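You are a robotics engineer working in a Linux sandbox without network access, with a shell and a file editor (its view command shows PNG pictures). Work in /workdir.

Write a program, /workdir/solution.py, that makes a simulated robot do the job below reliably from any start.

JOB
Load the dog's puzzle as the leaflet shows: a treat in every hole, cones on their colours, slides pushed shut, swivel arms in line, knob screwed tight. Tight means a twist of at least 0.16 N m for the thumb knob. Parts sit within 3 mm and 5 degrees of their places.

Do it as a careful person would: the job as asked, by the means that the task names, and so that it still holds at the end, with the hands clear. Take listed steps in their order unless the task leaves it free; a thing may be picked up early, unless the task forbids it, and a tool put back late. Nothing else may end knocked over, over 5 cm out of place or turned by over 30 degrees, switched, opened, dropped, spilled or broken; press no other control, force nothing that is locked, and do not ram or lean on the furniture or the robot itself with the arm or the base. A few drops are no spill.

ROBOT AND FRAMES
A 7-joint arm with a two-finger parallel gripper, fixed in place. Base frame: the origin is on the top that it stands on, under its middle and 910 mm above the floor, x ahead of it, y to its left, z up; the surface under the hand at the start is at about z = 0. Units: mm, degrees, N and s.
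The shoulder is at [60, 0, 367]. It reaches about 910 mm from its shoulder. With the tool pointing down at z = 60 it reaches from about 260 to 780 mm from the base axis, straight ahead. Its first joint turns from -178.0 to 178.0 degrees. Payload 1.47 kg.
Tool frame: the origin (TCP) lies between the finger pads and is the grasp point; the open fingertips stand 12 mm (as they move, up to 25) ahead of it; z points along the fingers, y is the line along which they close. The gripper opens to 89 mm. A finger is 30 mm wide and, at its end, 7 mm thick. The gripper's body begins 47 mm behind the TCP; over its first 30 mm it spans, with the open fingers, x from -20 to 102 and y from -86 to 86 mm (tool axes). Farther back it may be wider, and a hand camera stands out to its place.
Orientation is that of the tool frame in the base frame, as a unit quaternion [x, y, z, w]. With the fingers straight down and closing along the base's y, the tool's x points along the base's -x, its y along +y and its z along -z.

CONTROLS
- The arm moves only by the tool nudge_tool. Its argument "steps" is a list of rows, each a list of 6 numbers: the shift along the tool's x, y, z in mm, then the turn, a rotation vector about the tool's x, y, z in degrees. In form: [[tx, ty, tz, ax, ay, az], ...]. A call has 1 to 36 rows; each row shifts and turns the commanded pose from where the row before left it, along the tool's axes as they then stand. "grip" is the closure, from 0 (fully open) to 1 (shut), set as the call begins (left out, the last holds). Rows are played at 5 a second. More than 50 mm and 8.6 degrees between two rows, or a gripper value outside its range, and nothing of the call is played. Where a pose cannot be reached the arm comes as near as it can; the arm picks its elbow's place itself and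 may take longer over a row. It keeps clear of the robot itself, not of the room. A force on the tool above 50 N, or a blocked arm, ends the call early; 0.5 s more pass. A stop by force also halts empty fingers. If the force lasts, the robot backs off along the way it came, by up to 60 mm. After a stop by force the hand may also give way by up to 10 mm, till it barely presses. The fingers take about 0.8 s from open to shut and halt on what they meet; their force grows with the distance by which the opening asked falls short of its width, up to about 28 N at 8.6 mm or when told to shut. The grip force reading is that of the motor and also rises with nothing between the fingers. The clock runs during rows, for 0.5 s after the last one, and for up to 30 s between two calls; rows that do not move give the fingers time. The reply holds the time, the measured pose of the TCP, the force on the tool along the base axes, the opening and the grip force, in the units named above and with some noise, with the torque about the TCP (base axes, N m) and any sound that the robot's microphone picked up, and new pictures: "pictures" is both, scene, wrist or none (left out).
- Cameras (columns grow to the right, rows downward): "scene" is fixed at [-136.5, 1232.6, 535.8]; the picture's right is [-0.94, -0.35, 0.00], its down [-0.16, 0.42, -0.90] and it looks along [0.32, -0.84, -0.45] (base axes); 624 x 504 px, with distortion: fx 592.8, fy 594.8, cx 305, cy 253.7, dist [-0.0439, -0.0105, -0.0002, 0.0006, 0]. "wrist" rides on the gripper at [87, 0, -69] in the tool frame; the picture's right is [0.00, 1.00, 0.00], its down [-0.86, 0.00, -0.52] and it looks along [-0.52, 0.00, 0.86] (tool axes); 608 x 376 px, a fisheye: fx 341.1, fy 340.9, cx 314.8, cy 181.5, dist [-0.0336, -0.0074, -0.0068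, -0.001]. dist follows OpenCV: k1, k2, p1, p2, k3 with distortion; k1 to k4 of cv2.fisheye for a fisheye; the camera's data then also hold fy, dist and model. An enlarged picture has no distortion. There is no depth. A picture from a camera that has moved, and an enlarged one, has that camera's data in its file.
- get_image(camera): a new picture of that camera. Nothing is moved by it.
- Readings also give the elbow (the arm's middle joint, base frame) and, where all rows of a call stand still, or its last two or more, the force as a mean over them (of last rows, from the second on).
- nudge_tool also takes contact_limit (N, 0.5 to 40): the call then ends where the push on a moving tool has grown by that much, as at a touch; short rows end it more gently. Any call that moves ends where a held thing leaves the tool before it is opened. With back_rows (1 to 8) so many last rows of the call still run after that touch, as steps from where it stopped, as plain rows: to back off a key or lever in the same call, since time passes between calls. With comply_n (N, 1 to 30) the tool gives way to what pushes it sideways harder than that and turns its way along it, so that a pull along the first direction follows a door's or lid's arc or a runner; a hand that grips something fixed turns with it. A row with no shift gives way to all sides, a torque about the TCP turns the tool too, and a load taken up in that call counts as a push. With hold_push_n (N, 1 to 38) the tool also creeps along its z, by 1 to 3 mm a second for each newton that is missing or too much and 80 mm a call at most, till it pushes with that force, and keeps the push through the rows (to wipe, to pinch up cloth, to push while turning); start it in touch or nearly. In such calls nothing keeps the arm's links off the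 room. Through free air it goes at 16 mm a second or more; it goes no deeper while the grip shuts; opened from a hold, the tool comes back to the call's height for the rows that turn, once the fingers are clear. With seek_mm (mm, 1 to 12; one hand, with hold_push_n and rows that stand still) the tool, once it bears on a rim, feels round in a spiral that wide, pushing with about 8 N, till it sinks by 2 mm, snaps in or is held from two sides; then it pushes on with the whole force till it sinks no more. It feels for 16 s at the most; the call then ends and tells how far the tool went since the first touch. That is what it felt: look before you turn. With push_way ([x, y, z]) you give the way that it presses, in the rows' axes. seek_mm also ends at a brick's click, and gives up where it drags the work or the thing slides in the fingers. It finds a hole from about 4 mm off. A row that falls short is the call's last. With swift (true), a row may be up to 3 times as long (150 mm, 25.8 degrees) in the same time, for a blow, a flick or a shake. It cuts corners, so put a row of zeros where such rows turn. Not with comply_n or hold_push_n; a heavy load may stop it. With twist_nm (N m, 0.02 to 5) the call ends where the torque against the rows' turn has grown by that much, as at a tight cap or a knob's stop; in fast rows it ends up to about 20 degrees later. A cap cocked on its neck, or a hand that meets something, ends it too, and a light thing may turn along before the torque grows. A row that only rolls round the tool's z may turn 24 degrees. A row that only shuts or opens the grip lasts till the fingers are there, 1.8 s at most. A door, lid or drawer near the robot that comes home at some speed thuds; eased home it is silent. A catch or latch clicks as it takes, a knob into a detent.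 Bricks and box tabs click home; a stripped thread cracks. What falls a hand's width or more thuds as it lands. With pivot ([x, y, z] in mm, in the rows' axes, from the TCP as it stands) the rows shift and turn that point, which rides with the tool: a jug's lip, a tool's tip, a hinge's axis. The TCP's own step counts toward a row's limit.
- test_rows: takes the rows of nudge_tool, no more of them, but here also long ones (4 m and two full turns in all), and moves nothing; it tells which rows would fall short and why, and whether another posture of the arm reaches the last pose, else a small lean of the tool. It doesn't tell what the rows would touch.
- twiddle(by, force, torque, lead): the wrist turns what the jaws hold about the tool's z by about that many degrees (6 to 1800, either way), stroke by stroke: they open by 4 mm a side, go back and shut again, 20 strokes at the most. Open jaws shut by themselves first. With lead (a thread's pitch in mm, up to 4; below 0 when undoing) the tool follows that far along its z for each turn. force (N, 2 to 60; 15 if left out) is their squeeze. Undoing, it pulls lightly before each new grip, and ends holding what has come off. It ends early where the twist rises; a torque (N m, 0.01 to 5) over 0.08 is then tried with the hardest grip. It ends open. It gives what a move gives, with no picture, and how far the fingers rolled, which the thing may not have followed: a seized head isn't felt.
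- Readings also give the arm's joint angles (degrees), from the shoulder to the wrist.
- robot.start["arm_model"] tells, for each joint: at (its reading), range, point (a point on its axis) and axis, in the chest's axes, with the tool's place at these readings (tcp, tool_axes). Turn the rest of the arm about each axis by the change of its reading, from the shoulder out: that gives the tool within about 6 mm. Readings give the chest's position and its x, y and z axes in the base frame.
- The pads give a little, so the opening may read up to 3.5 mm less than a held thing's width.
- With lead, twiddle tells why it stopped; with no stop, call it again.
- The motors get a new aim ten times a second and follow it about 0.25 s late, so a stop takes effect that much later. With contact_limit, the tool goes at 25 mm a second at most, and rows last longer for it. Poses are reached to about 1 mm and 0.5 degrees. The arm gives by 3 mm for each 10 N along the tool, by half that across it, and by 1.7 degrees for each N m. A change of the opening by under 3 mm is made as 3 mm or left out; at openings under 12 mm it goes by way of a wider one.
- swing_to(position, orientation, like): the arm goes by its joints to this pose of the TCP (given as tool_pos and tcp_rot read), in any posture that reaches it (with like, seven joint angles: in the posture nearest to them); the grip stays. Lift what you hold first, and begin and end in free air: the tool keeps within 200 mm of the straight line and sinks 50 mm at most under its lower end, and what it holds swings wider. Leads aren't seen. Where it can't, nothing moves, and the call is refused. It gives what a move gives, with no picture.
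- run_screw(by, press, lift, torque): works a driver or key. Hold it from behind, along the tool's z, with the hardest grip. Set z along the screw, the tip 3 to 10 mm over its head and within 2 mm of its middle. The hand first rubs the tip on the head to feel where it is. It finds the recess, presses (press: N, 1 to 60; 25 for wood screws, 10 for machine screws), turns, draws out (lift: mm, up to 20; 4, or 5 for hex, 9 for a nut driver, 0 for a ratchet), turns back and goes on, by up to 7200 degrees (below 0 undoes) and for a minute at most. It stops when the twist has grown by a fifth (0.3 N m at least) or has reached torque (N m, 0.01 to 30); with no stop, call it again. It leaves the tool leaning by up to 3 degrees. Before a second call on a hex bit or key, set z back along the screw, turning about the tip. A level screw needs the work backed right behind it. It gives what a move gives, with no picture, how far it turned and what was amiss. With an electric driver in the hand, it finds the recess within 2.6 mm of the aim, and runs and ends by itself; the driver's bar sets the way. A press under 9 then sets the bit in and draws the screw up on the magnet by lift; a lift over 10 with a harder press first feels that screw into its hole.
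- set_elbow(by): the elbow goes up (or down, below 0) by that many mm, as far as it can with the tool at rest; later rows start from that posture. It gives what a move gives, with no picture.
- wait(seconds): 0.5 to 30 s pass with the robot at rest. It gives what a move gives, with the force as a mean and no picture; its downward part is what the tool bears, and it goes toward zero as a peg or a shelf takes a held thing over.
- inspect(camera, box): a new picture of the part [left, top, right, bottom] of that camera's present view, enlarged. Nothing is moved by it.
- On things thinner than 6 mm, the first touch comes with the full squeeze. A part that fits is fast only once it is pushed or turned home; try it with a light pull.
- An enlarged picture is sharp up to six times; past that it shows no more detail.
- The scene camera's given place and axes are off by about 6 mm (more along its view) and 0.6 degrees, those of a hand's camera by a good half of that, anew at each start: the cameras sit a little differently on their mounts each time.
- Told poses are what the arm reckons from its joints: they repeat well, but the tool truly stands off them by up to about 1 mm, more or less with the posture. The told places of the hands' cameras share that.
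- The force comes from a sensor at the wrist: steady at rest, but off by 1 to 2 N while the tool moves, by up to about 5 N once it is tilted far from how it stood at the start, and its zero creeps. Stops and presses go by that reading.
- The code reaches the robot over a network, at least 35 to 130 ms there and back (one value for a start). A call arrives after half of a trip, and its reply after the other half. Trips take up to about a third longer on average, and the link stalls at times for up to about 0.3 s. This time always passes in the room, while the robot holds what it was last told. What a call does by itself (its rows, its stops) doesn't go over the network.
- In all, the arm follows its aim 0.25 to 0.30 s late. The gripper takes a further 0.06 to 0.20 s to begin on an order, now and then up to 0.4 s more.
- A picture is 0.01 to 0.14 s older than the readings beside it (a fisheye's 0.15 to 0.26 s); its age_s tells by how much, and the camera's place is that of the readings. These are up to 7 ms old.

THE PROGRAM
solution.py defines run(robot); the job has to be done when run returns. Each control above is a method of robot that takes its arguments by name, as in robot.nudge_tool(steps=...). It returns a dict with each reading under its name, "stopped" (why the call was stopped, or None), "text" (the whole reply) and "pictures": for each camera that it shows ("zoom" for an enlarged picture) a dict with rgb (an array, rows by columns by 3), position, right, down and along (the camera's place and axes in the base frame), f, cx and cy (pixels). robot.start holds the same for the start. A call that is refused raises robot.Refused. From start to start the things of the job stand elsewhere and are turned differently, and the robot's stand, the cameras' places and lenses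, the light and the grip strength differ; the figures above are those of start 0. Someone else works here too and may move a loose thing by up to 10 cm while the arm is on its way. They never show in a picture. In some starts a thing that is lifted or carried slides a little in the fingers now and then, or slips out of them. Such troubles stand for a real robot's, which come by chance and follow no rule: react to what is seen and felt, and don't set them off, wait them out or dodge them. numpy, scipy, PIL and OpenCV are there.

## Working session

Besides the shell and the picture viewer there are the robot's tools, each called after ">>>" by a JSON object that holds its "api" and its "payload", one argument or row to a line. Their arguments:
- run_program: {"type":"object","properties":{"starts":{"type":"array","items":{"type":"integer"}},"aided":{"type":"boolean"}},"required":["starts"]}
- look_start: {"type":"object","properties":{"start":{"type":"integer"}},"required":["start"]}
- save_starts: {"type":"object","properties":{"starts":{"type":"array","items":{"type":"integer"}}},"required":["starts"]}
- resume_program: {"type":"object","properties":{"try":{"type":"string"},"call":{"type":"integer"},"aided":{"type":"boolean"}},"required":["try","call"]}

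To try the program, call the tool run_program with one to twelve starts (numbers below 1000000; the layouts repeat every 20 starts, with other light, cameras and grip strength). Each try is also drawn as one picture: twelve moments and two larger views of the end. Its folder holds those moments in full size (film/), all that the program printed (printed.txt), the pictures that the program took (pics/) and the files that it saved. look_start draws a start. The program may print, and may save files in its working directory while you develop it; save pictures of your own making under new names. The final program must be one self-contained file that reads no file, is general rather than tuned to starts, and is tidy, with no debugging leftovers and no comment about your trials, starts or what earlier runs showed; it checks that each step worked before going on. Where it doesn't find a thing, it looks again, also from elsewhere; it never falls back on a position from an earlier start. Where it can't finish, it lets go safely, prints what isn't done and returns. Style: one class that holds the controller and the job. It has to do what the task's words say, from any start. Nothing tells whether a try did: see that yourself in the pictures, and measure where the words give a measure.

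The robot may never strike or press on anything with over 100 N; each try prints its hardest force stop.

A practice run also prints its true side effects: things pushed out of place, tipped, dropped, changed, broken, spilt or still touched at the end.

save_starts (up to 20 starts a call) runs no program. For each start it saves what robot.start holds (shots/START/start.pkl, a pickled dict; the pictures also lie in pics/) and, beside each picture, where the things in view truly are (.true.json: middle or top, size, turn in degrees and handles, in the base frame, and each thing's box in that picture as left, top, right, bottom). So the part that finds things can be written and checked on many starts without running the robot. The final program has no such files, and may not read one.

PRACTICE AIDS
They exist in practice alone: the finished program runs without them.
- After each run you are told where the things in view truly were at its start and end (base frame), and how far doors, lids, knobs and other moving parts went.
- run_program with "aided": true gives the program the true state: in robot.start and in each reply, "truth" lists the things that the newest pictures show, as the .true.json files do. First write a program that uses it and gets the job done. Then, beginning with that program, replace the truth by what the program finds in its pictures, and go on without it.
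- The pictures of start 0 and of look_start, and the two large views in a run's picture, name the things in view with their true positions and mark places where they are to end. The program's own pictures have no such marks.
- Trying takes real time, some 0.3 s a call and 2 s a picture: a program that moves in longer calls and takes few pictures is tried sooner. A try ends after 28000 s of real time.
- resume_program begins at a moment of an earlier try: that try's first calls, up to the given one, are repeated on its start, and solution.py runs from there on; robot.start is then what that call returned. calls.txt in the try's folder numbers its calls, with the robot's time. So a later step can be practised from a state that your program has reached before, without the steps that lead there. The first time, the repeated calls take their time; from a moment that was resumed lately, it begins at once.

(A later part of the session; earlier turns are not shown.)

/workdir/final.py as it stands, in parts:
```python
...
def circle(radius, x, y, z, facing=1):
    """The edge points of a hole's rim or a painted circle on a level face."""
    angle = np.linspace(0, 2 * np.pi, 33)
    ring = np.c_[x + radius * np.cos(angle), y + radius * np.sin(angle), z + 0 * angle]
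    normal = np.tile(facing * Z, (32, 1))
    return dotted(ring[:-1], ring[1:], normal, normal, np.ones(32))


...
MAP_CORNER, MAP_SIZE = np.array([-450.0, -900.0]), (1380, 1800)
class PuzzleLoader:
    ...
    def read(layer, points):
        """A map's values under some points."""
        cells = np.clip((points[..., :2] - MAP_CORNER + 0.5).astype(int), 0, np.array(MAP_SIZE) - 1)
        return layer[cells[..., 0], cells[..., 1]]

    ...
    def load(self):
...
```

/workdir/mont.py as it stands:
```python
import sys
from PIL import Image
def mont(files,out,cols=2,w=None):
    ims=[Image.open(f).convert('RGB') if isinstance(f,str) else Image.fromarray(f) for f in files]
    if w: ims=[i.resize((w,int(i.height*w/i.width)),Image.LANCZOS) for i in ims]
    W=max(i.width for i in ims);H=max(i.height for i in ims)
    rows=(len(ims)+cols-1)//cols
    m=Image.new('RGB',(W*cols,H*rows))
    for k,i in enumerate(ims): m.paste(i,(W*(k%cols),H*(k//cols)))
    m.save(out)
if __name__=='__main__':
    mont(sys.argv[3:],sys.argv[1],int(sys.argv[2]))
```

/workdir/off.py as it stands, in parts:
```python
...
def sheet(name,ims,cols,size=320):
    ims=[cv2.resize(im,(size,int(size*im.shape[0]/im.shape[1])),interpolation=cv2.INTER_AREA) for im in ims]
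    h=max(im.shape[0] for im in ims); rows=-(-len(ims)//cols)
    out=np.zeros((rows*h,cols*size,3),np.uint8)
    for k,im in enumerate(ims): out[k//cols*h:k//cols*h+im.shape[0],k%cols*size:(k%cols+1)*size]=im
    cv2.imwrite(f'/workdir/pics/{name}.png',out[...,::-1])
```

>>> {"api": "run_program", "payload": {
  "starts": [1,0,5,9,18,7]
}}

```text
start 1: the program ran to its end; ended at 1266 s after 840 calls; force stops 0; side effects: none; picture: runs/013_start1/film.png
truly, at the start (base frame, mm): dog puzzle base middle [284.0, 131.0, 52.0], turned -86.0 degrees; dog treat middle [542.0, 559.0, 8.0], turned 39.0 degrees; dog treat middle [158.0, 391.0, 8.0], turned 133.0 degrees; dog treat middle [413.0, 320.0, 8.0], turned 165.0 degrees; dog treat middle [323.0, 368.0, 8.0], turned 121.0 degrees; dog treat middle [239.0, 640.0, 18.0], turned -111.0 degrees; dog treat middle [315.0, 543.0, 18.0], turned 89.0 degrees; dog treat middle [459.0, 157.0, 8.0], turned -71.0 degrees; dog treat middle [134.0, 313.0, 8.0], turned 60.0 degrees; dog treat middle [506.0, 624.0, 8.0], turned 37.0 degrees; dog treat middle [-13.0, 329.0, 8.0], turned 165.0 degrees; red cone middle [35.0, 402.0, 25.0], turned 50.0 degrees; yellow cone middle [365.0, 613.0, 35.0], turned 25.0 degrees; green cone middle [224.0, 344.0, 25.0], turned -6.0 degrees; blue cone middle [78.0, 596.0, 25.0], turned -31.0 degrees; slide cover middle [114.0, -166.0, 14.0], turned -128.0 degrees
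truly, at the end (base frame, mm): dog puzzle base middle [284.0, 132.0, 52.0], turned -86.0 degrees; red cone middle [282.0, 242.0, 49.0], turned -31.0 degrees; yellow cone middle [347.0, 246.0, 49.0], turned 33.0 degrees; green cone middle [361.0, 26.0, 49.0], turned -1.0 degrees; blue cone middle [295.0, 23.0, 49.0], turned -26.0 degrees; slide cover middle [222.0, 47.0, 40.0], turned -86.0 degrees; slide cover middle [212.0, 208.0, 40.0], turned -86.0 degrees; swivel arm middle [324.0, 134.0, 46.0], turned -87.0 degrees; swivel arm middle [323.0, 135.0, 69.0], turned -86.0 degrees; swivel cover middle [323.0, 134.0, 86.0], turned -86.0 degrees; thumb knob middle [323.0, 134.0, 104.0], turned 74.0 degrees; dog puzzle leaflet middle [615.0, 302.0, 133.0], turned -96.0 degrees
The puzzle is loaded.
1265.8 s 839 calls 124 cpu

start 0: the program ran to its end; ended at 1318 s after 880 calls; force stops 1, the hardest at 118 N; side effects: none; picture: runs/013_start0/film.png
truly, at the start (base frame, mm): dog puzzle base middle [270.0, 185.0, 52.0], turned -90.0 degrees; dog treat middle [25.0, 266.0, 8.0], turned -26.0 degrees; dog treat middle [231.0, 643.0, 18.0], turned 162.0 degrees; dog treat middle [92.0, 607.0, 8.0], turned -56.0 degrees; dog treat middle [109.0, 662.0, 8.0], turned -176.0 degrees; dog treat middle [277.0, 397.0, 8.0], turned 164.0 degrees; dog treat middle [409.0, 329.0, 8.0], turned -109.0 degrees; dog treat middle [153.0, 694.0, 12.0], turned -79.0 degrees; dog treat middle [485.0, 536.0, 8.0], turned 9.0 degrees; dog treat middle [369.0, 602.0, 18.0], turned -19.0 degrees; dog treat middle [348.0, 410.0, 8.0], turned -136.0 degrees; red cone middle [234.0, 799.0, 25.0], turned -126.0 degrees; yellow cone middle [433.0, 404.0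, 25.0], turned 125.0 degrees; green cone middle [96.0, 532.0, 25.0], turned -102.0 degrees; blue cone middle [417.0, 534.0, 35.0], turned -99.0 degrees; slide cover middle [280.0, -84.0, 24.0], turned -82.0 degrees
truly, at the end (base frame, mm): dog puzzle base middle [270.0, 185.0, 52.0], turned -90.0 degrees; red cone middle [274.0, 295.0, 49.0], turned 151.0 degrees; yellow cone middle [340.0, 295.0, 49.0], turned 128.0 degrees; green cone middle [340.0, 74.0, 49.0], turned -171.0 degrees; blue cone middle [275.0, 75.0, 49.0], turned -104.0 degrees; slide cover middle [203.0, 266.0, 40.0], turned -90.0 degrees; slide cover middle [203.0, 104.0, 40.0], turned -90.0 degrees; swivel arm middle [309.0, 184.0, 69.0], turned -90.0 degrees; swivel arm middle [310.0, 185.0, 46.0], turned 90.0 degrees; swivel cover middle [310.0, 185.0, 86.0], turned -90.0 degrees; thumb knob middle [310.0, 185.0, 104.0], turned 26.0 degrees; dog puzzle leaflet middle [593.0, 282.0, 133.0], turned -95.0 degrees
The puzzle is loaded.
1317.8 s 870 calls 128 cpu

start 5: the program ran to its end; ended at 1389 s after 1090 calls; force stops 0; side effects: none; picture: runs/013_start5/film.png
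truly, at the start (base frame, mm): dog puzzle base middle [270.0, 185.0, 52.0], turned -90.0 degrees; dog treat middle [93.0, 241.0, 8.0], turned -66.0 degrees; dog treat middle [262.0, 372.0, 8.0], turned 83.0 degrees; dog treat middle [94.0, 398.0, 8.0], turned -9.0 degrees; dog treat middle [514.0, 565.0, 8.0], turned 28.0 degrees; dog treat middle [49.0, 617.0, 8.0], turned -50.0 degrees; dog treat middle [541.0, 660.0, 8.0], turned -6.0 degrees; dog treat middle [445.0, 352.0, 8.0], turned 16.0 degrees; dog treat middle [307.0, 723.0, 11.0], turned -3.0 degrees; dog treat middle [349.0, 385.0, 8.0], turned -146.0 degrees; dog treat middle [199.0, 408.0, 8.0], turned -101.0 degrees; red cone middle [230.0, 636.0, 35.0], turned -74.0 degrees; yellow cone middle [292.0, 546.0, 35.0], turned 87.0 degrees; green cone middle [21.0, 516.0, 25.0], turned 21.0 degrees; blue cone middle [352.0, 613.0, 35.0], turned 40.0 degrees; slide cover middle [272.0, -231.0, 24.0], turned -71.0 degrees
truly, at the end (base frame, mm): dog puzzle base middle [270.0, 185.0, 52.0], turned -90.0 degrees; dog treat middle [310.0, 223.0, 85.0], turned -9.0 degrees; red cone middle [275.0, 295.0, 49.0], turned -138.0 degrees; yellow cone middle [339.0, 295.0, 49.0], turned 83.0 degrees; green cone middle [341.0, 75.0, 49.0], turned -57.0 degrees; blue cone middle [275.0, 75.0, 49.0], turned 37.0 degrees; slide cover middle [203.0, 104.0, 40.0], turned -90.0 degrees; slide cover middle [203.0, 266.0, 40.0], turned 90.0 degrees; swivel arm middle [310.0, 186.0, 69.0], turned -90.0 degrees; swivel arm middle [310.0, 185.0, 46.0], turned -90.0 degrees; swivel cover middle [420.0, -54.0, 16.0], turned 74.0 degrees; thumb knob middle [351.0, -181.0, 22.0], turned -172.0 degrees
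Not done: left treat in the upper arm, right treat in the upper arm, lid, knob
1389.2 s 1088 calls 183 cpu

start 9: the program ran to its end; ended at 563 s after 420 calls; force stops 0; side effects: none; picture: runs/013_start9/film.png
truly, at the start (base frame, mm): dog puzzle base middle [266.0, 98.0, 52.0], turned -87.0 degrees; dog treat middle [172.0, 465.0, 18.0], turned -87.0 degrees; dog treat middle [127.0, 705.0, 8.0], turned 47.0 degrees; dog treat middle [137.0, 304.0, 8.0], turned 130.0 degrees; dog treat middle [107.0, 355.0, 8.0], turned 8.0 degrees; dog treat middle [278.0, 293.0, 8.0], turned -139.0 degrees; dog treat middle [416.0, 88.0, 8.0], turned -76.0 degrees; dog treat middle [208.0, 578.0, 18.0], turned -117.0 degrees; dog treat middle [161.0, 534.0, 18.0], turned -166.0 degrees; dog treat middle [53.0, 648.0, 8.0], turned 28.0 degrees; red cone middle [16.0, 231.0, 25.0], turned -124.0 degrees; yellow cone middle [7.0, 456.0, 25.0], turned -162.0 degrees; green cone middle [38.0, 338.0, 25.0], turned -37.0 degrees; blue cone middle [448.0, 443.0, 21.0], turned 33.0 degrees; slide cover middle [206.0, -350.0, 14.0], turned -29.0 degrees; slide cover middle [210.0, -120.0, 24.0], turned -123.0 degrees
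truly, at the end (base frame, mm): dog puzzle base middle [266.0, 98.0, 52.0], turned -87.0 degrees; dog treat middle [205.0, 16.0, 15.0], turned 169.0 degrees; dog treat middle [343.0, -7.0, 27.0], turned -165.0 degrees; dog treat middle [277.0, -10.0, 27.0], turned 0.0 degrees; dog treat middle [265.0, 209.0, 27.0], turned -130.0 degrees; dog treat middle [330.0, 211.0, 27.0], turned -70.0 degrees; dog treat middle [208.0, 578.0, 18.0], turned -117.0 degrees; dog treat middle [161.0, 534.0, 18.0], turned -166.0 degrees; dog treat middle [53.0, 648.0, 8.0], turned 28.0 degrees; red cone middle [16.0, 231.0, 25.0], turned -124.0 degrees; yellow cone middle [7.0, 456.0, 25.0], turned -162.0 degrees; green cone middle [38.0, 338.0, 25.0], turned -37.0 degrees; blue cone middle [448.0, 443.0, 21.0], turned 33.0 degrees; slide cover middle [195.0, 176.0, 40.0], turned 93.0 degrees; slide cover middle [210.0, -120.0, 24.0], turned -123.0 degrees; swivel arm middle [324.0, -350.0, 12.0], turned 3.0 degrees
Not done: right slide, blue cone, green cone, yellow cone, red cone, lower swivel arm, left treat in the lower arm, right treat in the lower arm, upper swivel arm, left treat in the upper arm, right treat in the upper arm, lid, knob
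562.5 s 420 calls 88 cpu

start 18: the program ran to its end; ended at 1279 s after 848 calls; force stops 6, the hardest at 205 N; side effects: none; picture: runs/013_start18/film.png
truly, at the start (base frame, mm): dog puzzle base middle [245.0, 19.0, 52.0], turned -92.0 degrees; dog treat middle [218.0, 220.0, 8.0], turned -159.0 degrees; dog treat middle [58.0, 460.0, 8.0], turned -126.0 degrees; dog treat middle [487.0, 17.0, 8.0], turned -77.0 degrees; dog treat middle [107.0, 248.0, 8.0], turned 38.0 degrees; dog treat middle [491.0, 265.0, 8.0], turned -76.0 degrees; dog treat middle [300.0, 318.0, 18.0], turned 178.0 degrees; dog treat middle [286.0, 415.0, 18.0], turned 144.0 degrees; dog treat middle [386.0, 346.0, 18.0], turned 146.0 degrees; dog treat middle [32.0, 228.0, 8.0], turned 157.0 degrees; dog treat middle [70.0, 370.0, 8.0], turned 151.0 degrees; red cone middle [120.0, 349.0, 21.0], turned -74.0 degrees; yellow cone middle [129.0, 564.0, 25.0], turned 101.0 degrees; green cone middle [387.0, 467.0, 35.0], turned 51.0 degrees; blue cone middle [306.0, 240.0, 25.0], turned -130.0 degrees; slide cover middle [357.0, -451.0, 14.0], turned -76.0 degrees
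truly, at the end (base frame, mm): dog puzzle base middle [245.0, 19.0, 52.0], turned -92.0 degrees; red cone middle [253.0, 130.0, 49.0], turned -17.0 degrees; yellow cone middle [318.0, 127.0, 49.0], turned 97.0 degrees; blue cone middle [246.0, -90.0, 49.0], turned -87.0 degrees; slide cover middle [176.0, -59.0, 40.0], turned -92.0 degrees; slide cover middle [181.0, 102.0, 40.0], turned 88.0 degrees; swivel arm middle [284.0, 18.0, 69.0], turned -92.0 degrees; swivel arm middle [285.0, 19.0, 46.0], turned 88.0 degrees; swivel cover middle [285.0, 19.0, 86.0], turned 88.0 degrees; thumb knob middle [285.0, 18.0, 104.0], turned -78.0 degrees; dog puzzle leaflet middle [665.0, 134.0, 133.0], turned -81.0 degrees; biscuit barrel lid middle [640.0, -300.0, 189.0], turned -120.0 degrees
The puzzle is loaded.
1278.5 s 847 calls 127 cpu

start 7: the program ran to its end; ended at 1228 s after 935 calls; force stops 0; side effects: dp knob on the floor; picture: runs/013_start7/film.png
truly, at the start (base frame, mm): dog puzzle base middle [278.0, 145.0, 52.0], turned -80.0 degrees; dog treat middle [566.0, 607.0, 8.0], turned 46.0 degrees; dog treat middle [461.0, 445.0, 8.0], turned 178.0 degrees; dog treat middle [195.0, 619.0, 18.0], turned -83.0 degrees; dog treat middle [44.0, 324.0, 8.0], turned -57.0 degrees; dog treat middle [225.0, 519.0, 18.0], turned -19.0 degrees; dog treat middle [510.0, 523.0, 8.0], turned -29.0 degrees; dog treat middle [209.0, 361.0, 8.0], turned -168.0 degrees; dog treat middle [172.0, 559.0, 18.0], turned 137.0 degrees; dog treat middle [241.0, 642.0, 18.0], turned 110.0 degrees; dog treat middle [8.0, 533.0, 8.0], turned -77.0 degrees; red cone middle [285.0, 360.0, 25.0], turned -153.0 degrees; yellow cone middle [133.0, 743.0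, 25.0], turned 67.0 degrees; green cone middle [442.0, 385.0, 25.0], turned -39.0 degrees; blue cone middle [358.0, 405.0, 25.0], turned 148.0 degrees; slide cover middle [246.0, -228.0, 24.0], turned -91.0 degrees
truly, at the end (base frame, mm): dog puzzle base middle [278.0, 145.0, 52.0], turned -80.0 degrees; red cone middle [263.0, 254.0, 49.0], turned 163.0 degrees; yellow cone middle [327.0, 265.0, 49.0], turned 61.0 degrees; blue cone middle [303.0, 37.0, 49.0], turned 148.0 degrees; slide cover middle [198.0, 213.0, 40.0], turned -80.0 degrees; slide cover middle [227.0, 54.0, 40.0], turned -80.0 degrees; swivel arm middle [318.0, 153.0, 69.0], turned -80.0 degrees; swivel arm middle [317.0, 152.0, 46.0], turned 100.0 degrees; swivel cover middle [317.0, 152.0, 86.0], turned -80.0 degrees
Not done: knob
1227.7 s 935 calls 138 cpu
```

```bash
cd /workdir; python sum.py 013 330
```

```text
== 013_start0 The puzzle is loaded. | 1317.8 s 870 calls 128 cpu
  L7 t blue cone #56: held:v25=.37 held:v25=.52 held:v25=.38 held:v25=.49 held:v25=.35 held:v25=.39
  L44 t green cone #90: meas:v30=.64
  L194 left slide #258: meas:v75=.71
  L227 right slide #296: low- low- low-
  L321 green cone #407: meas:v108=.73
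  L352 yellow cone #442: meas:v117=.71
  L382 red cone #477: meas:v126=.67 low- lineup- held:v134=.59 held:v134=.60 held:v134=.58 lineup- refused trav- lineup- refused trav- lineup- refused trav- lineup- refused trav- lineup- refused trav- lineup- refused trav- lineup- refused trav- lineup- refused trav- lineup- PLACE- aside+ meas:v140=.30
  L508 lower tarm #563: refused trav- pick-
  L606 upper tarm #671: cost84 refused trav- pick- cost100
  L673 right t upper arm #749: meas:v202=.69
  L731 knob #818: meas:v219=.66 STOP#832 trav- pick-
== 013_start1 The puzzle is loaded. | 1265.8 s 839 calls 124 cpu
  L37 t green cone #91: meas:v31=.65
  L97 t red cone #161: meas:v49=.62
  L127 t left slide #194: meas:v58=.70 pick:v59=.52 held:v62=.44 lineup-
  L166 t right slide #233: meas:v69=.62
  L196 left slide #268: meas:v78=.59 low- low- low- noput lineup- noput PLACE- aside+
  L291 right slide #371: meas:v103=.74
  L323 blue cone #411: meas:v112=.74
  L385 yellow cone #484: meas:v130=.67
  L446 lower tarm #551: meas:v148=.56 pick:v149=.45 pick- low-
  L485 left t lower arm #598: meas:v161=.64
  L515 right t lower arm #630: refused trav- lineup-
  L578 left t upper arm #698: meas:v187=.61
  L608 right t upper arm #730: meas:v196=.68
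== 013_start18 The puzzle is loaded. | 1278.5 s 847 calls 127 cpu
  L0 start: refused trav-
  L69 t yellow cone #124: meas:v39=.69 pick:v40=.63 held:v43=.58 held:v43=.52 held:v43=.65 held:v43=.57 held:v43=.42 held:v43=.24 held:v43=.36
  L229 right slide #291: meas:v84=.70
  L355 red cone #439: meas:v120=.71 cost60
  L444 right t lower arm #541: pick- cost76
  L485 upper tarm #594: low-
  L515 left t upper arm #629: meas:v168=.63
  L545 right t upper arm #667: study- study- STOP#680 trav- STOP#683 trav- STOP#684 trav- SLIP#691 trav- STOP#694 trav- STOP#695 trav- STOP#698 trav- study- LOOK
  L598 lid #777: low- low-
== 013_start5 Not done: left treat in the upper arm, right treat in the upper arm, lid, knob | 1389.2 s 1088 calls 183 cpu
  L67 t yellow cone #125: meas:v39=.70
  L97 t red cone #162: meas:v48=.65 pick:v49=.11 pick- meas:v53=.57
  L165 t right slide #240: meas:v71=.58 pick:v72=.61 lineup-
  L203 left slide #281: meas:v82=.70
  L235 right slide #323: meas:v91=.62 low-
  L282 blue cone #373: trav- pick- trav- pick-
  L329 green cone #424: meas:v121=.63 pick:v122=.43 pick- meas:v126=.64
  L368 yellow cone #469: meas:v135=.67 pick:v136=.61 base:v137=.42 FINDBASE find_base:v138=.40 lineup- base:v141=.42 FINDBASE find_base:v142=.39 lineup- base:v145=.32 FINDBASE find_base:v146=.39 lineup- base:v149=.44 FINDBASE find_base:v150=.40 lineup- lineup- low-
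  L448 red cone #564: meas:v164=.67
  L478 lower tarm #597: meas:v173=.69 low-
  L517 left t lower arm #642: meas:v183=.62
  L547 right t lower arm #675: meas:v192=.62
  L577 upper tarm #709: meas:v201=.63 low- low-
  L609 left t upper arm #745: cost104 refused trav- refused trav- aside+ meas:v218=.67 cost80 seat:v223=.33 seat:v225=.37 seat:v227=.30 SITS- LOOK meas:v241=.65 seat:v246=.33 seat:v248=.37 seat:v250=.24 SITS- LOOK meas:v264=.49 meas:v266=.52 cost234 pick:v267=.39 pick- meas:v271=.56 cost146 pick:v272=.23 pick- meas:v280=.39 study- study- meas:v293=.43 study-
== 013_start7 Not done: knob | 1227.7 s 935 calls 138 cpu
  L37 t green cone #91: meas:v31=.58
  L67 t yellow cone #129: meas:v40=.61 pick:v41=.45 pick- meas:v45=.62 pick:v46=.48 pick- meas:v50=.68
  L113 t red cone #188: meas:v59=.65
  L143 t left slide #221: meas:v68=.65
  L203 left slide #288: meas:v86=.68
  L236 right slide #326: meas:v95=.74 low- lineup-
  L291 blue cone #384: meas:v110=.66
  L322 green cone #417: meas:v119=.74 low- low- low-
  L382 yellow cone #478: meas:v134=.72
  L412 red cone #514: meas:v143=.67
  L442 lower tarm #547: low-
  L503 right t lower arm #612: meas:v169=.66 pick:v170=.61 held:v173=.60 held:v173=.39 held:v173=.58 held:v173=.58 held:v173=.57 held:v173=.44 held:v173=.37 held:v173=.41
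  L569 left t upper arm #678: meas:v186=.65 pick:v187=.44 pick- meas:v191=.62
  L607 right t upper arm #726: meas:v200=.65 pick:v201=.43 pick- meas:v205=.65
  L674 knob #800: cost99 pick:v223=.63 held:v224=.54 held:v224=.58 held:v224=.51 held:v224=.57 held:v224=.52 held:v224=.35 held:v224=.23 held:v224=.32 THUD#822 trav- THUD#823 held:v225=.40 held:v225=.48 held:v225=.41 held:v225=.50 held:v225=.46 held:v225=.35 held:v225=.41 held:v225=.47 noput aside- LOOK LOOK LOOK
== 013_start9 r arm, right treat in the lower arm, upper swivel arm, left treat in the upper arm, right treat in the upper arm, lid, knob | 562.5 s 420 calls 88 cpu
  L7 t blue cone #57: pick- meas:v27=.73
  L78 t yellow cone #146: meas:v45=.64
  L138 t left slide #214: meas:v63=.66 pick:v64=.48 pick- meas:v68=.57
  L176 t right slide #259: meas:v77=.68
  L206 left slide #293: study-
  L241 right slide #334: LOOK study- LOOK study-
```

```bash
cd /workdir; sed -n 731,745p runs/013_start0/log.txt | cut -c1-260; sed -n 545,572p runs/013_start18/log.txt | cut -c1-220; grep -h "refused" runs/013*/log.txt | sort -u | cut -c1-330; sed -n 826,834p runs/013_start0/calls.txt | cut -c1-250; sed -n 674,686p runs/013_start18/calls.txt | cut -c1-250
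```

```text
>fill knob @1089.7 #818
  >study {kind=knob pose=<[487.6 -99.7  -0.3] y-0.8 t4.6> merit=1.37} @1089.7 #818
    measure {kind=knob pose=<[487.6 -99.7  -0.3] y-0.8 t4.6> merit=1.37} [v217,v219] -> 0.66 (1.2)
  <study -> {kind=knob pose=<[488.6 -98.8   1.9] y0.3 t0.0> merit=2.00} (2.3)
  plan {kind=knob pose=<[488.6 -98.8   1.9] y0.3 t0.0> merit=2.00} knob -> {cost=9.12 hold=<[ 0.   0.  26.9] y0.0 t0.0> direct=True} (0.6)
  >pick {kind=knob pose=<[488.6 -98.8   1.9] y0.3 t0.0> merit=2.00} {cost=9.12 hold=<[ 0.   0.  26.9] y0.0 t0.0> direct=True} @1101.2 #828
    . #829 nudge_tool g=0.58 [459.6, -74.6, 155.9] F[0.2, -0.1, -0.1] w37.5 0.0N   
    . #832 swing_to g=-1.00 [506.0, -100.9, 141.6] F[0.4, -0.3, 0.7] w37.5 0.3N the force on the tool passed its limit at 118 N (the readings are from after the stop); the commanded pose is   
    travel failed <[488.6 -98.8  71.8] y-89.7 t0.0>
  <pick -> False (0.2)
  >study {kind=knob pose=<[488.6 -98.8   1.9] y0.3 t0.0> merit=2.00} @1112.9 #832
    measure {kind=knob pose=<[488.6 -98.8   1.9] y0.3 t0.0> merit=2.00} [v221,v223] -> 0.79 (0.2)
  <study -> {kind=knob pose=<[488.7 -98.4   1.5] y-1.8 t0.0> merit=2.00} (1.2)
  plan {kind=knob pose=<[488.7 -98.4   1.5] y-1.8 t0.0> merit=2.00} knob -> {cost=9.32 hold=<[ 0.   0.  28.9] y0.0 t0.0> direct=True} (0.6)
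  >pick {kind=knob pose=<[488.7 -98.4   1.5] y-1.8 t0.0> merit=2.00} {cost=9.32 hold=<[ 0.   0.  28.9] y0.0 t0.0> direct=True} @1120.0 #840
>fill right treat in the upper arm @872.8 #667
  >study {kind=treat pose=<[717.4 250.9   1.1] y-0.5 t1.2> merit=1.28} @872.8 #667
  <study -> None (0.8)
  >study {kind=treat pose=<[623.5  28.1   0.2] y-0.9 t0.2> merit=1.08} @880.8 #672
  <study -> None (1.0)
  >study {kind=treat pose=<[689.3 196.4   0.6] y2.7 t1.8> merit=1.09} @890.7 #677
    . #680 swing_to g=-1.00 [718.3, 129.3, 289.8] F[0.5, 0.3, 4.4] w28.9 0.2N the force on the tool passed its limit at 125 N (the readings are from after the stop); the commanded pose is   
    travel failed <[728.1 130.3 211.8] y-60.0 t10.0>
    . #683 swing_to g=-1.00 [699.4, 165.2, 280.7] F[0.8, 0.1, 1.5] w28.9 0.0N the force on the tool passed its limit at 205 N (the readings are from after the stop); the commanded pose is   
    travel failed <[706.3 165.1 222.8] y120.0 t20.0>
    . #684 swing_to g=-1.00 [709.9, 165.2, 262.8] F[0.2, 0.2, -0.9] w30.0 3.1N the force on the tool passed its limit at 55 N (the readings are from after the stop); the commanded pose is n  
    travel failed <[708.9 160.8 153. ] y120.0 t20.0>
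    . #691 swing_to g=-1.00 [710.8, 122.1, 276.4] F[-2.0, 0.0, 10.5] w32.4 4.5N the held thing left the tool; the commanded pose is now the measured one  
    travel failed <[728.1 130.3 211.8] y-60.0 t10.0>
    . #694 swing_to g=-1.00 [706.0, 164.6, 269.1] F[0.5, 0.3, 0.0] w32.8 0.0N the force on the tool passed its limit at 92 N (the readings are from after the stop); the commanded pose is n  
    travel failed <[706.3 165.1 222.8] y120.0 t20.0>
    . #695 swing_to g=-1.00 [710.5, 165.3, 261.2] F[0.3, 0.1, 0.1] w32.8 0.0N the force on the tool passed its limit at 56 N (the readings are from after the stop); the commanded pose is n  
    travel failed <[708.9 160.8 153. ] y120.0 t20.0>
    . #698 swing_to g=-1.00 [708.4, 123.6, 292.0] F[0.1, 0.2, 1.2] w32.8 0.0N the force on the tool passed its limit at 109 N (the readings are from after the stop); the commanded pose is   
    travel failed <[703.3 121.  211.8] y-80.0 t10.0>
  <study -> None (4.3)
  >look_round 20 @944.8 #703
    . #704 nudge_tool g=0.00 [583.1, 107.9, 176.7] F[0.3, 0.2, 0.2] w88.9 0.1N   
  <look_round -> True (6.2)
  >study {kind=treat pose=<[ 69.8 371.8  -0.2] y1.1 t2.0> merit=1.93} @994.1 #742
    measure {kind=treat pose=<[ 69.8 371.8  -0.2] y1.1 t2.0> merit=1.93} [v192,v194] -> 0.83 (0.1)
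  <study -> {kind=treat pose=<[ 70.7 371.    1. ] y2.3 t0.0> merit=2.00} (1.6)
  plan {kind=treat pose=<[ 70.7 371.    1. ] y2.3 t0.0> merit=2.00} right treat in the upper arm -> {cost=26.28 hold=<[ 6.9  0.  30.8] y0.0 t10.0> direct=True} (0.5)
      !! swing_to refused [271.9 290.3 194.4] [ 57.9 -15.5  -4.7 165.4   2.4  12.2  -9.5] it found no way there; nothing moved
      !! swing_to refused [271.9 290.3 244.4] [ 57.4 -25.6  -4.6 162.6  -0.3  25.   -7.3] it found no way there; nothing moved
      !! swing_to refused [271.9 290.3 294.4] [ 57.5 -32.4  -4.6 158.   -1.2  36.4  -6.4] it found no way there; nothing moved
      !! swing_to refused [326.   96.2 405.8] [  3.4 -41.4  -0.  141.3  20.2  80.9  86.2] it found no way there; nothing moved
    !! swing_to refused [ 153.9 -140.9  351. ] [ -81.1  -40.9   -4.   149.2   17.7  100.3 -144.7] it found no way there; nothing moved
    !! swing_to refused [ 156.4 -141.3  351.1] [ -79.8  -40.8   -4.5  149.1   17.8   99.9 -143.9] it found no way there; nothing moved
    !! swing_to refused [ 47.5 538.9  73.6] [ 98.   39.3  -0.5 107.  -32.4  41.7 -55.9] it found no way there; nothing moved
    !! swing_to refused [ 48.6 537.9  73.4] [ 95.6  35.2  -1.1 116.6 -46.3  26.3 -73.3] it found no way there; nothing moved
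    !! swing_to refused [237.2 -28.7 264.3] [ -38.5  -57.    -0.2  170.5   22.7   78.9 -122.6] it found no way there; nothing moved
826 1101.2 s wait
827 1101.3 s get_image
828 1101.7 s inspect
829 1104.8 s nudge_tool
830 1106.3 s swing_to
831 1111.4 s swing_to
832 1112.9 s swing_to
833 1114.3 s swing_to
834 1115.5 s wait
674 887.5 s swing_to
675 889.5 s swing_to
676 890.7 s wait
677 890.8 s get_image
678 894.0 s swing_to
679 897.0 s swing_to
680 898.4 s swing_to
681 899.7 s swing_to
682 904.1 s swing_to
683 905.5 s swing_to
684 906.8 s swing_to
685 909.0 s swing_to
686 914.3 s swing_to
```

```bash
cd /workdir; python - <<'E'
from off import *
exec(open('final.py').read());G=globals()
ims=[]
for d,n,pts in (('runs/013_start0',221,[(506,-101),(488,-99)]),('runs/013_start18',180,[(718,129),(689,196),(717,251),(623,28)])):
    f=sorted(glob.glob(d+'/p*.pkl'));import gzip
    P=pickle.load(gzip.open([x for x in f if int(x[-8:-4])<(830 if '0'==d[-1] else 680)][-1]))
    room=P['room'].astype(float);im=np.dstack([np.clip(128-room,0,255),P['ground'][::2,::2]*12,P['top'][::2,::2]*80]).astype(np.uint8);im[room<0]=(255,200,200)
    for p in P['loose']: cv2.circle(im,tuple(((p['pose'][:2,3]-MAP_CORNER)/2).astype(int)[::-1].tolist()),5,(0,255,0),1)
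    for p in pts: cv2.circle(im,tuple(((np.array(p)-MAP_CORNER)/2).astype(int)[::-1].tolist()),3,(255,255,0),-1)
    ims.append(np.ascontiguousarray(im[::-1,::-1][:,50:850]))
    print([(p['kind'],p['pose'][:2,3].round(),round(p['merit'],2)) for p in P['loose']])
A=[cv2.imread(f'runs/013_start{i}/film/'+sorted(__import__('os').listdir(f'runs/013_start{i}/film'))[0])[...,::-1] for i in (0,18)]
sheet('a',ims+A,2,720)
E
ls runs/013_start0/film
```

```text
[('knob', array([489., -99.]), 2.0)]
[('lid', array([ 54., 354.]), np.float64(1.11)), ('lid', array([ 418., -178.]), np.float64(2.2)), ('lid', array([ 100., -465.]), np.float64(0.97)), ('lid', array([320., 235.]), np.float64(1.1)), ('lid', array([545., 404.]), np.float64(1.01)), ('lid', array([ 331., -456.]), np.float64(1.05)), ('lid', array([ 697., -128.]), np.float64(1.09)), ('lid', array([ 627., -115.]), np.float64(1.02)), ('lid', array([ 679., -161.]), np.float64(0.97)), ('lid', array([406., 236.]), np.float64(1.01)), ('treat', array([107., 248.]), 2.0), ('treat', array([717., 251.]), np.float64(1.28)), ('treat', array([623.,  28.]), np.float64(1.08)), ('treat', array([613.,  97.]), np.float64(1.02)), ('knob', array([ 470., -288.]), np.float64(1.77)), ('knob', array([640., 114.]), np.float64(1.06)), ('knob', array([628., -63.]), np.float64(0.99))]
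00_0s.png
01_37s.png
02_101s.png
03_143s.png
04_201s.png
05_314s.png
06_433s.png
07_661s.png
08_775s.png
09_905s.png
10_1114s.png
11_1318s.png
```

View /workdir/pics/a.png

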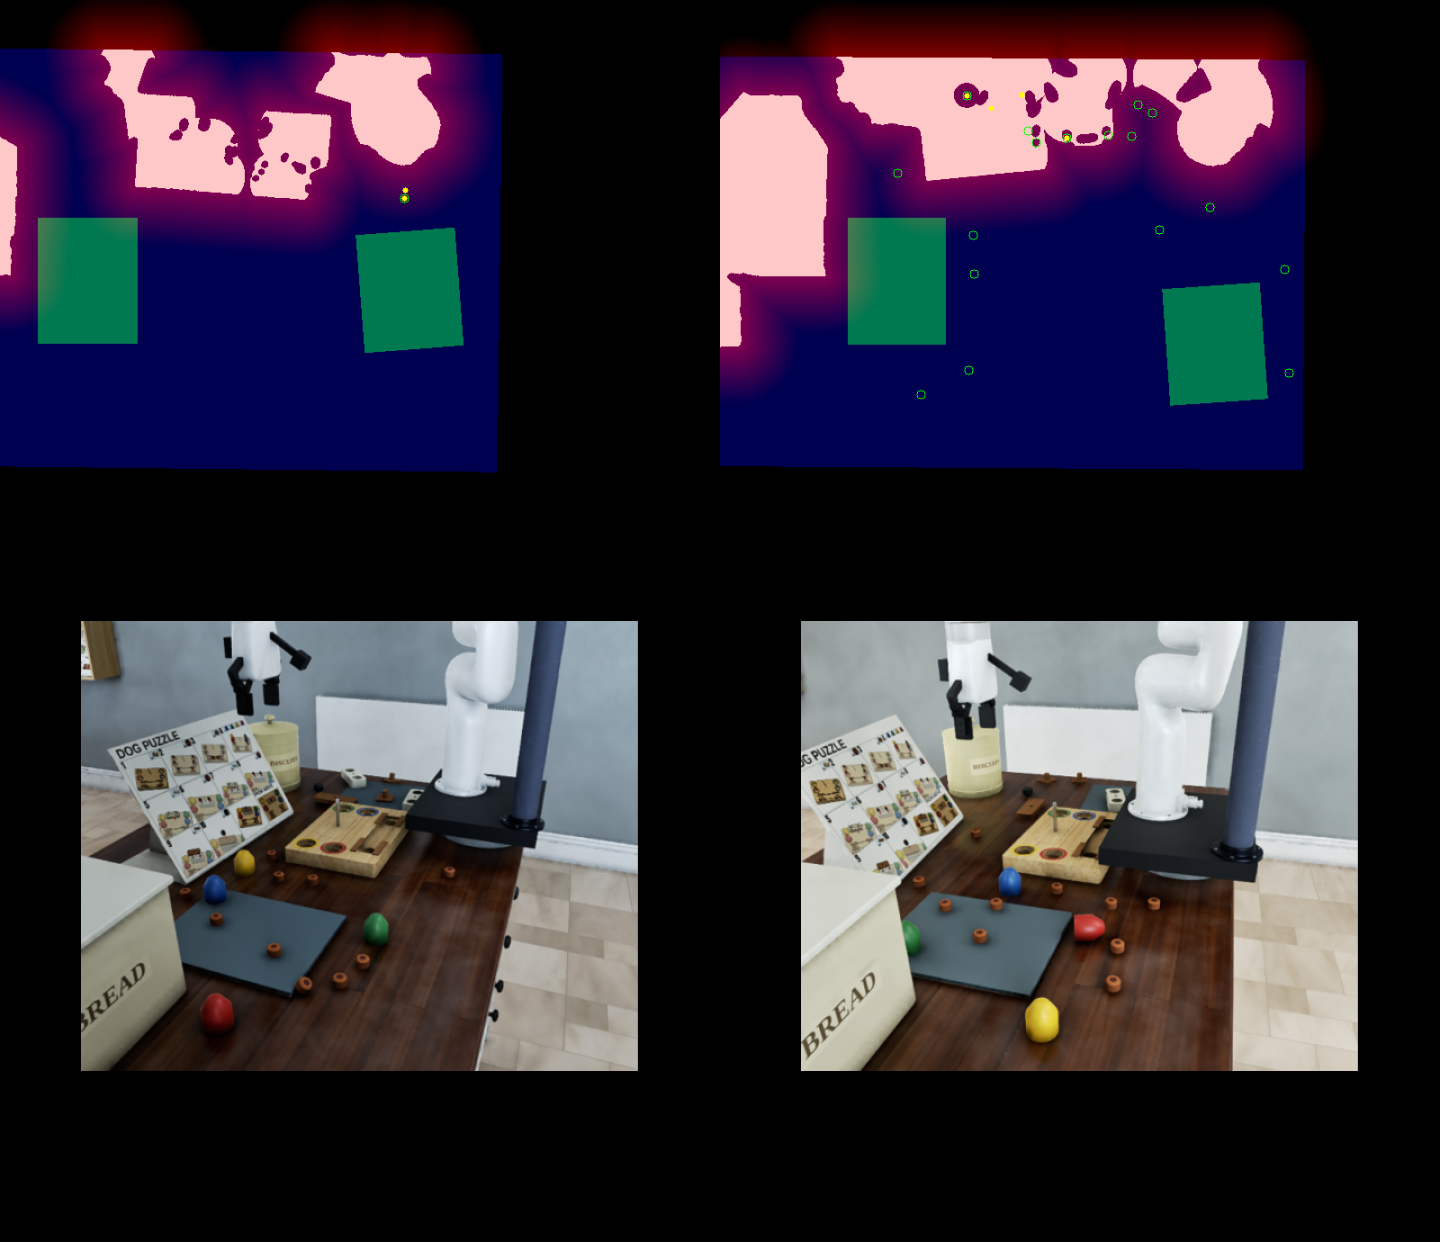

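```bash
cd /workdir; sed -n 609,700p runs/013_start5/log.txt | grep -v "best_put\|see_base\|see_held  \|see_seat \(left\|right\)\|>study\|>pick\|line_up" | cut -c1-190 | head -48; python show.py 013_start5 211:l 212:l 218:l 219:l 222:h 223:s15 225:s15 246:s15 >/dev/null
```

```text
>fill left treat in the upper arm @947.2 #745
    measure {kind=treat pose=<[308.2 726.    2. ] y-0.6 t2.6> merit=1.11} [v207,v209] -> 0.75 (0.6)
  <study -> {kind=treat pose=<[306.5 713.2  12.3] y88.2 t88.6> merit=2.00} (2.1)
  plan {kind=treat pose=<[306.5 713.2  12.3] y88.2 t88.6> merit=2.00} left treat in the upper arm -> {cost=104.32 hold=<[21.1  0.   7.4] y180.0 t70.0> direct=False} (0.6)
    . #756 nudge_tool g=0.66 [326.5, 694.8, 155.5] F[-0.8, 0.4, 0.0] w29.7 0.1N   
    fit pick [v210] 0.93 d[-0.6  0.  -0.2 -0.   0.   0. ]
    lower <[306.1 720.1  33.4] y-91.8 t21.4> -> True (0.0)
    . #765 nudge_tool g=0.78 [306.4, 720.6, 33.1] F[-0.6, 0.3, 1.1] w20.8 3.2N   
  <pick -> True (0.3)
  >set_aside  @973.7 #766
    fit see_held [v211] 0.86 d[-1.1  1.2 -1.2 -1.4  0.   0.3]
    !! swing_to refused [ 48.6 537.9  73.4] [ 95.6  35.2  -1.1 116.6 -46.3  26.3 -73.3] it found no way there; nothing moved
    travel failed <[ 48.6 537.9  73.4] y-150.3 t21.4>
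    fit see_held [v212] 0.86 d[ 0.   0.2 -0.1 -0.   0.   0.2]
    !! swing_to refused [ 47.5 538.9  73.6] [ 98.   39.3  -0.5 107.  -32.4  41.7 -55.9] it found no way there; nothing moved
    travel failed <[ 47.5 538.9  73.6] y179.5 t21.5>
    fit see_held [v213] 0.84 d[-0.  -0.1  0.1  0.1  0.   0.1]
    fit see_held [v214] 0.82 d[-1.4 -0.2  0.   0.2 -0.   0. ]
    lower <[ 50.2 542.7  33.5] y89.4 t21.4> 1.50 -> True (0.0)
    . #778 nudge_tool g=0.67 [50.1, 543.1, 31.9] F[-0.5, -0.2, 0.3] w28.4 0.0N   
  <set_aside -> True (1.2)
    measure {kind=treat pose=<[ 50.  548.   10.9] y42.2 t90.0> merit=2.00} [v216,v218] -> 0.67 (0.7)
  <study -> {kind=treat pose=<[ 50.2 533.9  12.8] y-90.0 t90.4> merit=2.00} (2.2)
  plan {kind=treat pose=<[ 50.2 533.9  12.8] y-90.0 t90.4> merit=2.00} left treat in the upper arm -> {cost=79.50 hold=<[-19.3   0.   24.6] y0.0 t120.0> direct=True} (0.4)
    . #788 nudge_tool g=0.66 [83.9, 553.2, 155.8] F[-0.7, -0.1, -0.1] w28.4 0.1N   
    fit pick [v219] 0.87 d[-0.1  0.9 -0.7 -0.   0.   0. ]
    lower <[ 50.2 559.5  31.2] y90.0 t30.4> -> True (0.0)
    . #795 nudge_tool g=0.78 [49.7, 559.9, 31.4] F[-0.4, 0.2, 0.2] w20.8 2.2N   
  <pick -> True (0.1)
  >place left treat in the upper arm @1010.3 #796
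      fit see_held [v222] 0.84 d[-0.  -1.9 -2.3 -0.1 -0.1  0. ]
    lower <[297.1 238.7 109.3] y-59.0 t120.1> 0 -> True (0.0)
    . #810 nudge_tool g=0.67 [296.3, 238.9, 109.6] F[0.2, -0.5, 0.0] w28.4 0.1N   
  <place -> True (0.6)
  >sits left treat in the upper arm @1027.3 #811
    fit see_seat [v223] 0.33 d[-1.2 -0.2 -0.6  0.3  0.1 -0. ]
    fit see_seat [v225] 0.37 d[-0.2 -0.8 -0.3  0.1 -0.2  0. ]
    fit see_seat [v227] 0.30 d[ 0.6 -1.1 -0.5  0.2 -0.6  0. ]
  <sits -> False (0.7)
  >look_round 0 @1035.7 #821
    . #822 nudge_tool g=0.00 [341.1, 208.5, 217.8] F[-0.7, 0.3, 0.4] w88.8 0.1N   
  <look_round -> True (5.9)
    measure {kind=treat pose=<[ 94.8 394.3  -0.4] y0.0 t1.4> merit=1.17} [v239,v241] -> 0.65 (0.8)
  <study -> {kind=treat pose=<[ 93.7 395.2  -2.4] y-1.2 t0.0> merit=2.00} (2.5)
  plan {kind=treat pose=<[ 93.7 395.2  -2.4] y-1.2 t0.0> merit=2.00} left treat in the upper arm -> {cost=21.17 hold=<[ 0.   0.  31.1] y0.0 t0.0> direct=True} (0.4)
    . #864 nudge_tool g=0.66 [129.2, 382.2, 153.8] F[-0.8, 0.1, 0.2] w30.0 0.0N   
    fit pick [v242] 0.74 d[-0.2 -0.5  0.2  0.  -0.  -0. ]
    lower <[ 93.5 394.7  29. ] y88.8 t0.0> -> True (0.0)
```

View /workdir/pics/a.png

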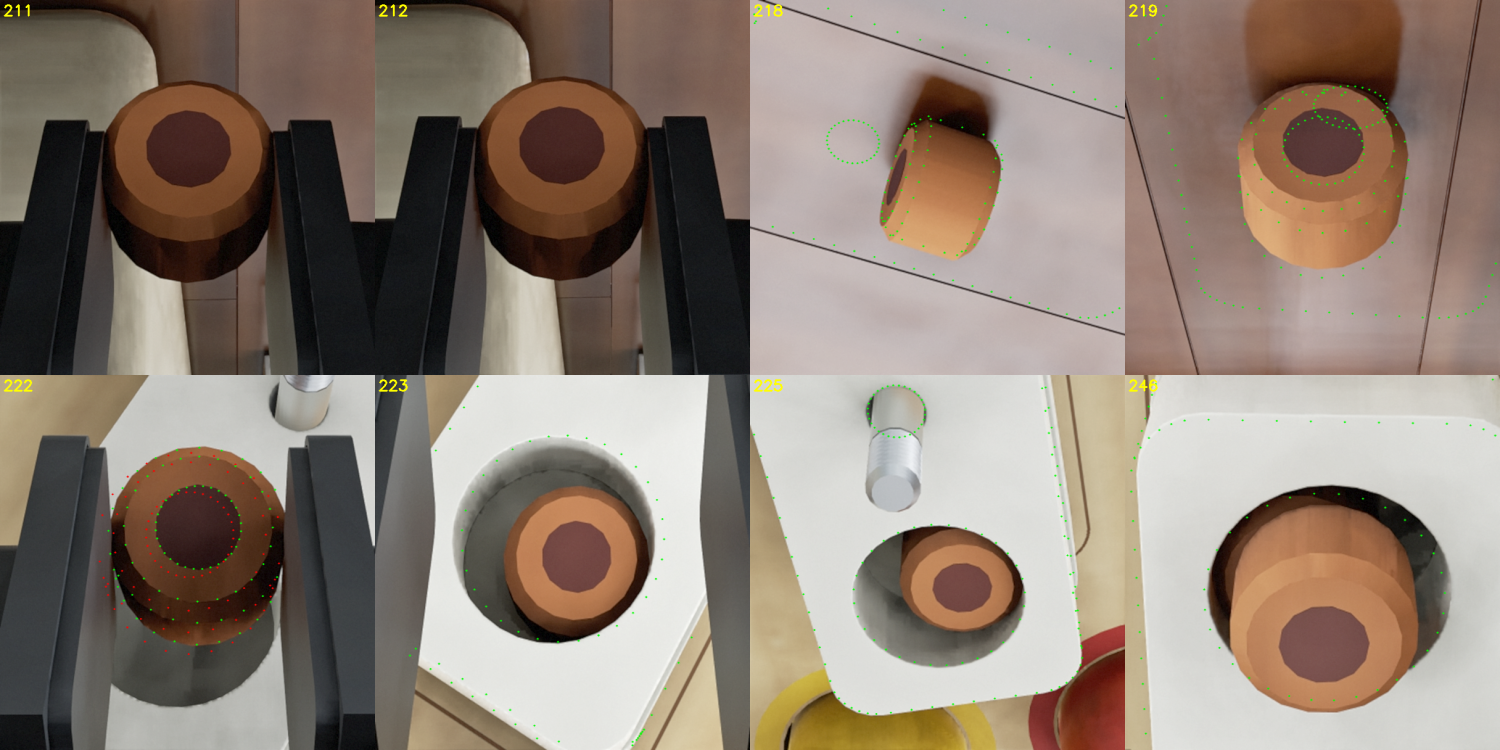

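```bash
cd /workdir; sed -n 674,712p runs/013_start7/log.txt | grep -v "best_put\|see_base\|fit see_held\|>pick\|line_up" | cut -c1-210; sed -n 206,212p runs/013_start9/log.txt | cut -c1-190;  sed -n 241,262p runs/013_start9/log.txt | cut -c1-190; python show.py 013_start7 220:l 222:l 223:l 224:h 225:h 40:l 41:l 173:h
```

```text
>fill knob @1045.8 #800
  >study {kind=knob pose=<[ 500.9 -140.2   -3.3] y2.1 t0.5> merit=1.09} @1045.8 #800
    measure {kind=knob pose=<[ 500.9 -140.2   -3.3] y2.1 t0.5> merit=1.09} [v220,v222] -> 0.75 (1.1)
  <study -> {kind=knob pose=<[ 488.8 -137.6   17.3] y174.9 t90.3> merit=2.00} (1.9)
  plan {kind=knob pose=<[ 488.8 -137.6   17.3] y174.9 t90.3> merit=2.00} knob -> {cost=99.14 hold=<[22.   0.   9.7] y180.0 t80.0> direct=False} (1.6)
    . #809 nudge_tool g=0.58 [463.8, -140.0, 153.3] F[0.3, -0.1, 0.4] w37.7 0.0N   
    fit pick [v223] 0.63 d[ 0.3  0.3 -0.  -0.  -0.   0. ]
    lower <[ 498.9 -138.2   39.3] y174.9 t9.7> -> True (0.0)
    . #816 nudge_tool g=0.76 [499.8, -138.3, 38.9] F[0.2, -0.2, 0.4] w29.6 22.3N   
  <pick -> True (0.1)
  >set_aside  @1067.8 #817
    see_held  -> True (0.2)
    . #822 swing_to g=-1.00 [83.3, 345.4, 334.5] F[-0.3, 0.1, 0.4] w22.4 0.1N the held thing left the tool; the commanded pose is now the measured one ['heard: thud, thud'] 
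    travel failed <[ 47.4 339.2  78.1] y-179.8 t10.7>
    . #823 wait g=-1.00 [84.9, 345.5, 334.3] F[0.1, 0.1, 0.2] w22.4 0.0N  ['heard: thud, thud, thud'] 
    see_held  -> True (0.2)
  <set_aside -> False (0.7)
  . #826 nudge_tool g=0.59 [85.1, 346.6, 35.7] F[0.0, -0.1, 0.1] w36.4 0.0N   
  >look_round 0 @1093.7 #827
    . #828 nudge_tool g=0.00 [85.6, 346.3, 80.6] F[0.3, 0.0, 0.0] w88.7 0.0N   
>fill left slide @380.0 #293
  >study {kind=slide pose=<[ 210.8 -119.8   11.2] y57.7 t0.2> merit=1.87} @380.0 #293
  <study -> None (1.2)
  >study {kind=slide pose=<[ 205.8 -348.1    1.6] y150.8 t1.4> merit=1.67} @382.9 #296
    measure {kind=slide pose=<[ 205.8 -348.1    1.6] y150.8 t1.4> merit=1.67} [v85,v87] -> 0.88 (0.2)
  <study -> {kind=slide pose=<[ 205.9 -348.7    0.7] y151.2 t0.0> merit=2.00} (2.6)
  plan {kind=slide pose=<[ 205.9 -348.7    0.7] y151.2 t0.0> merit=2.00} left slide -> {cost=14.46 hold=<[-2.3  4.  43.7] y120.0 t20.0> direct=True} (1.2)
>fill right slide @433.6 #334
  >look_round 20 @433.6 #334
    . #335 nudge_tool g=0.00 [198.8, 179.6, 116.0] F[0.8, 0.5, 0.5] w88.8 0.1N   
  <look_round -> True (11.5)
  >study {kind=slide pose=<[ 209.5 -119.    12.4] y57.5 t0.4> merit=1.74} @479.3 #371
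  <study -> None (1.2)
  >look_round 10 @496.2 #375
    . #376 nudge_tool g=0.00 [238.0, -94.1, 171.9] F[0.7, 0.6, 0.7] w88.8 0.1N   
  <look_round -> True (11.0)
  >study {kind=slide pose=<[ 210.5 -119.6   12.3] y57.3 t1.0> merit=1.71} @537.3 #409
  <study -> None (2.4)
<fill -> False (26.1)
224 0.54 [-0.12  0.77  1.24  0.03  0.75  0.14]
225 0.4 [-0.96 -0.26 -0.07  0.01 -0.08  0.06]
173 0.6 [ 0.42  0.12  0.04 -0.19 -1.65 -0.01]
```

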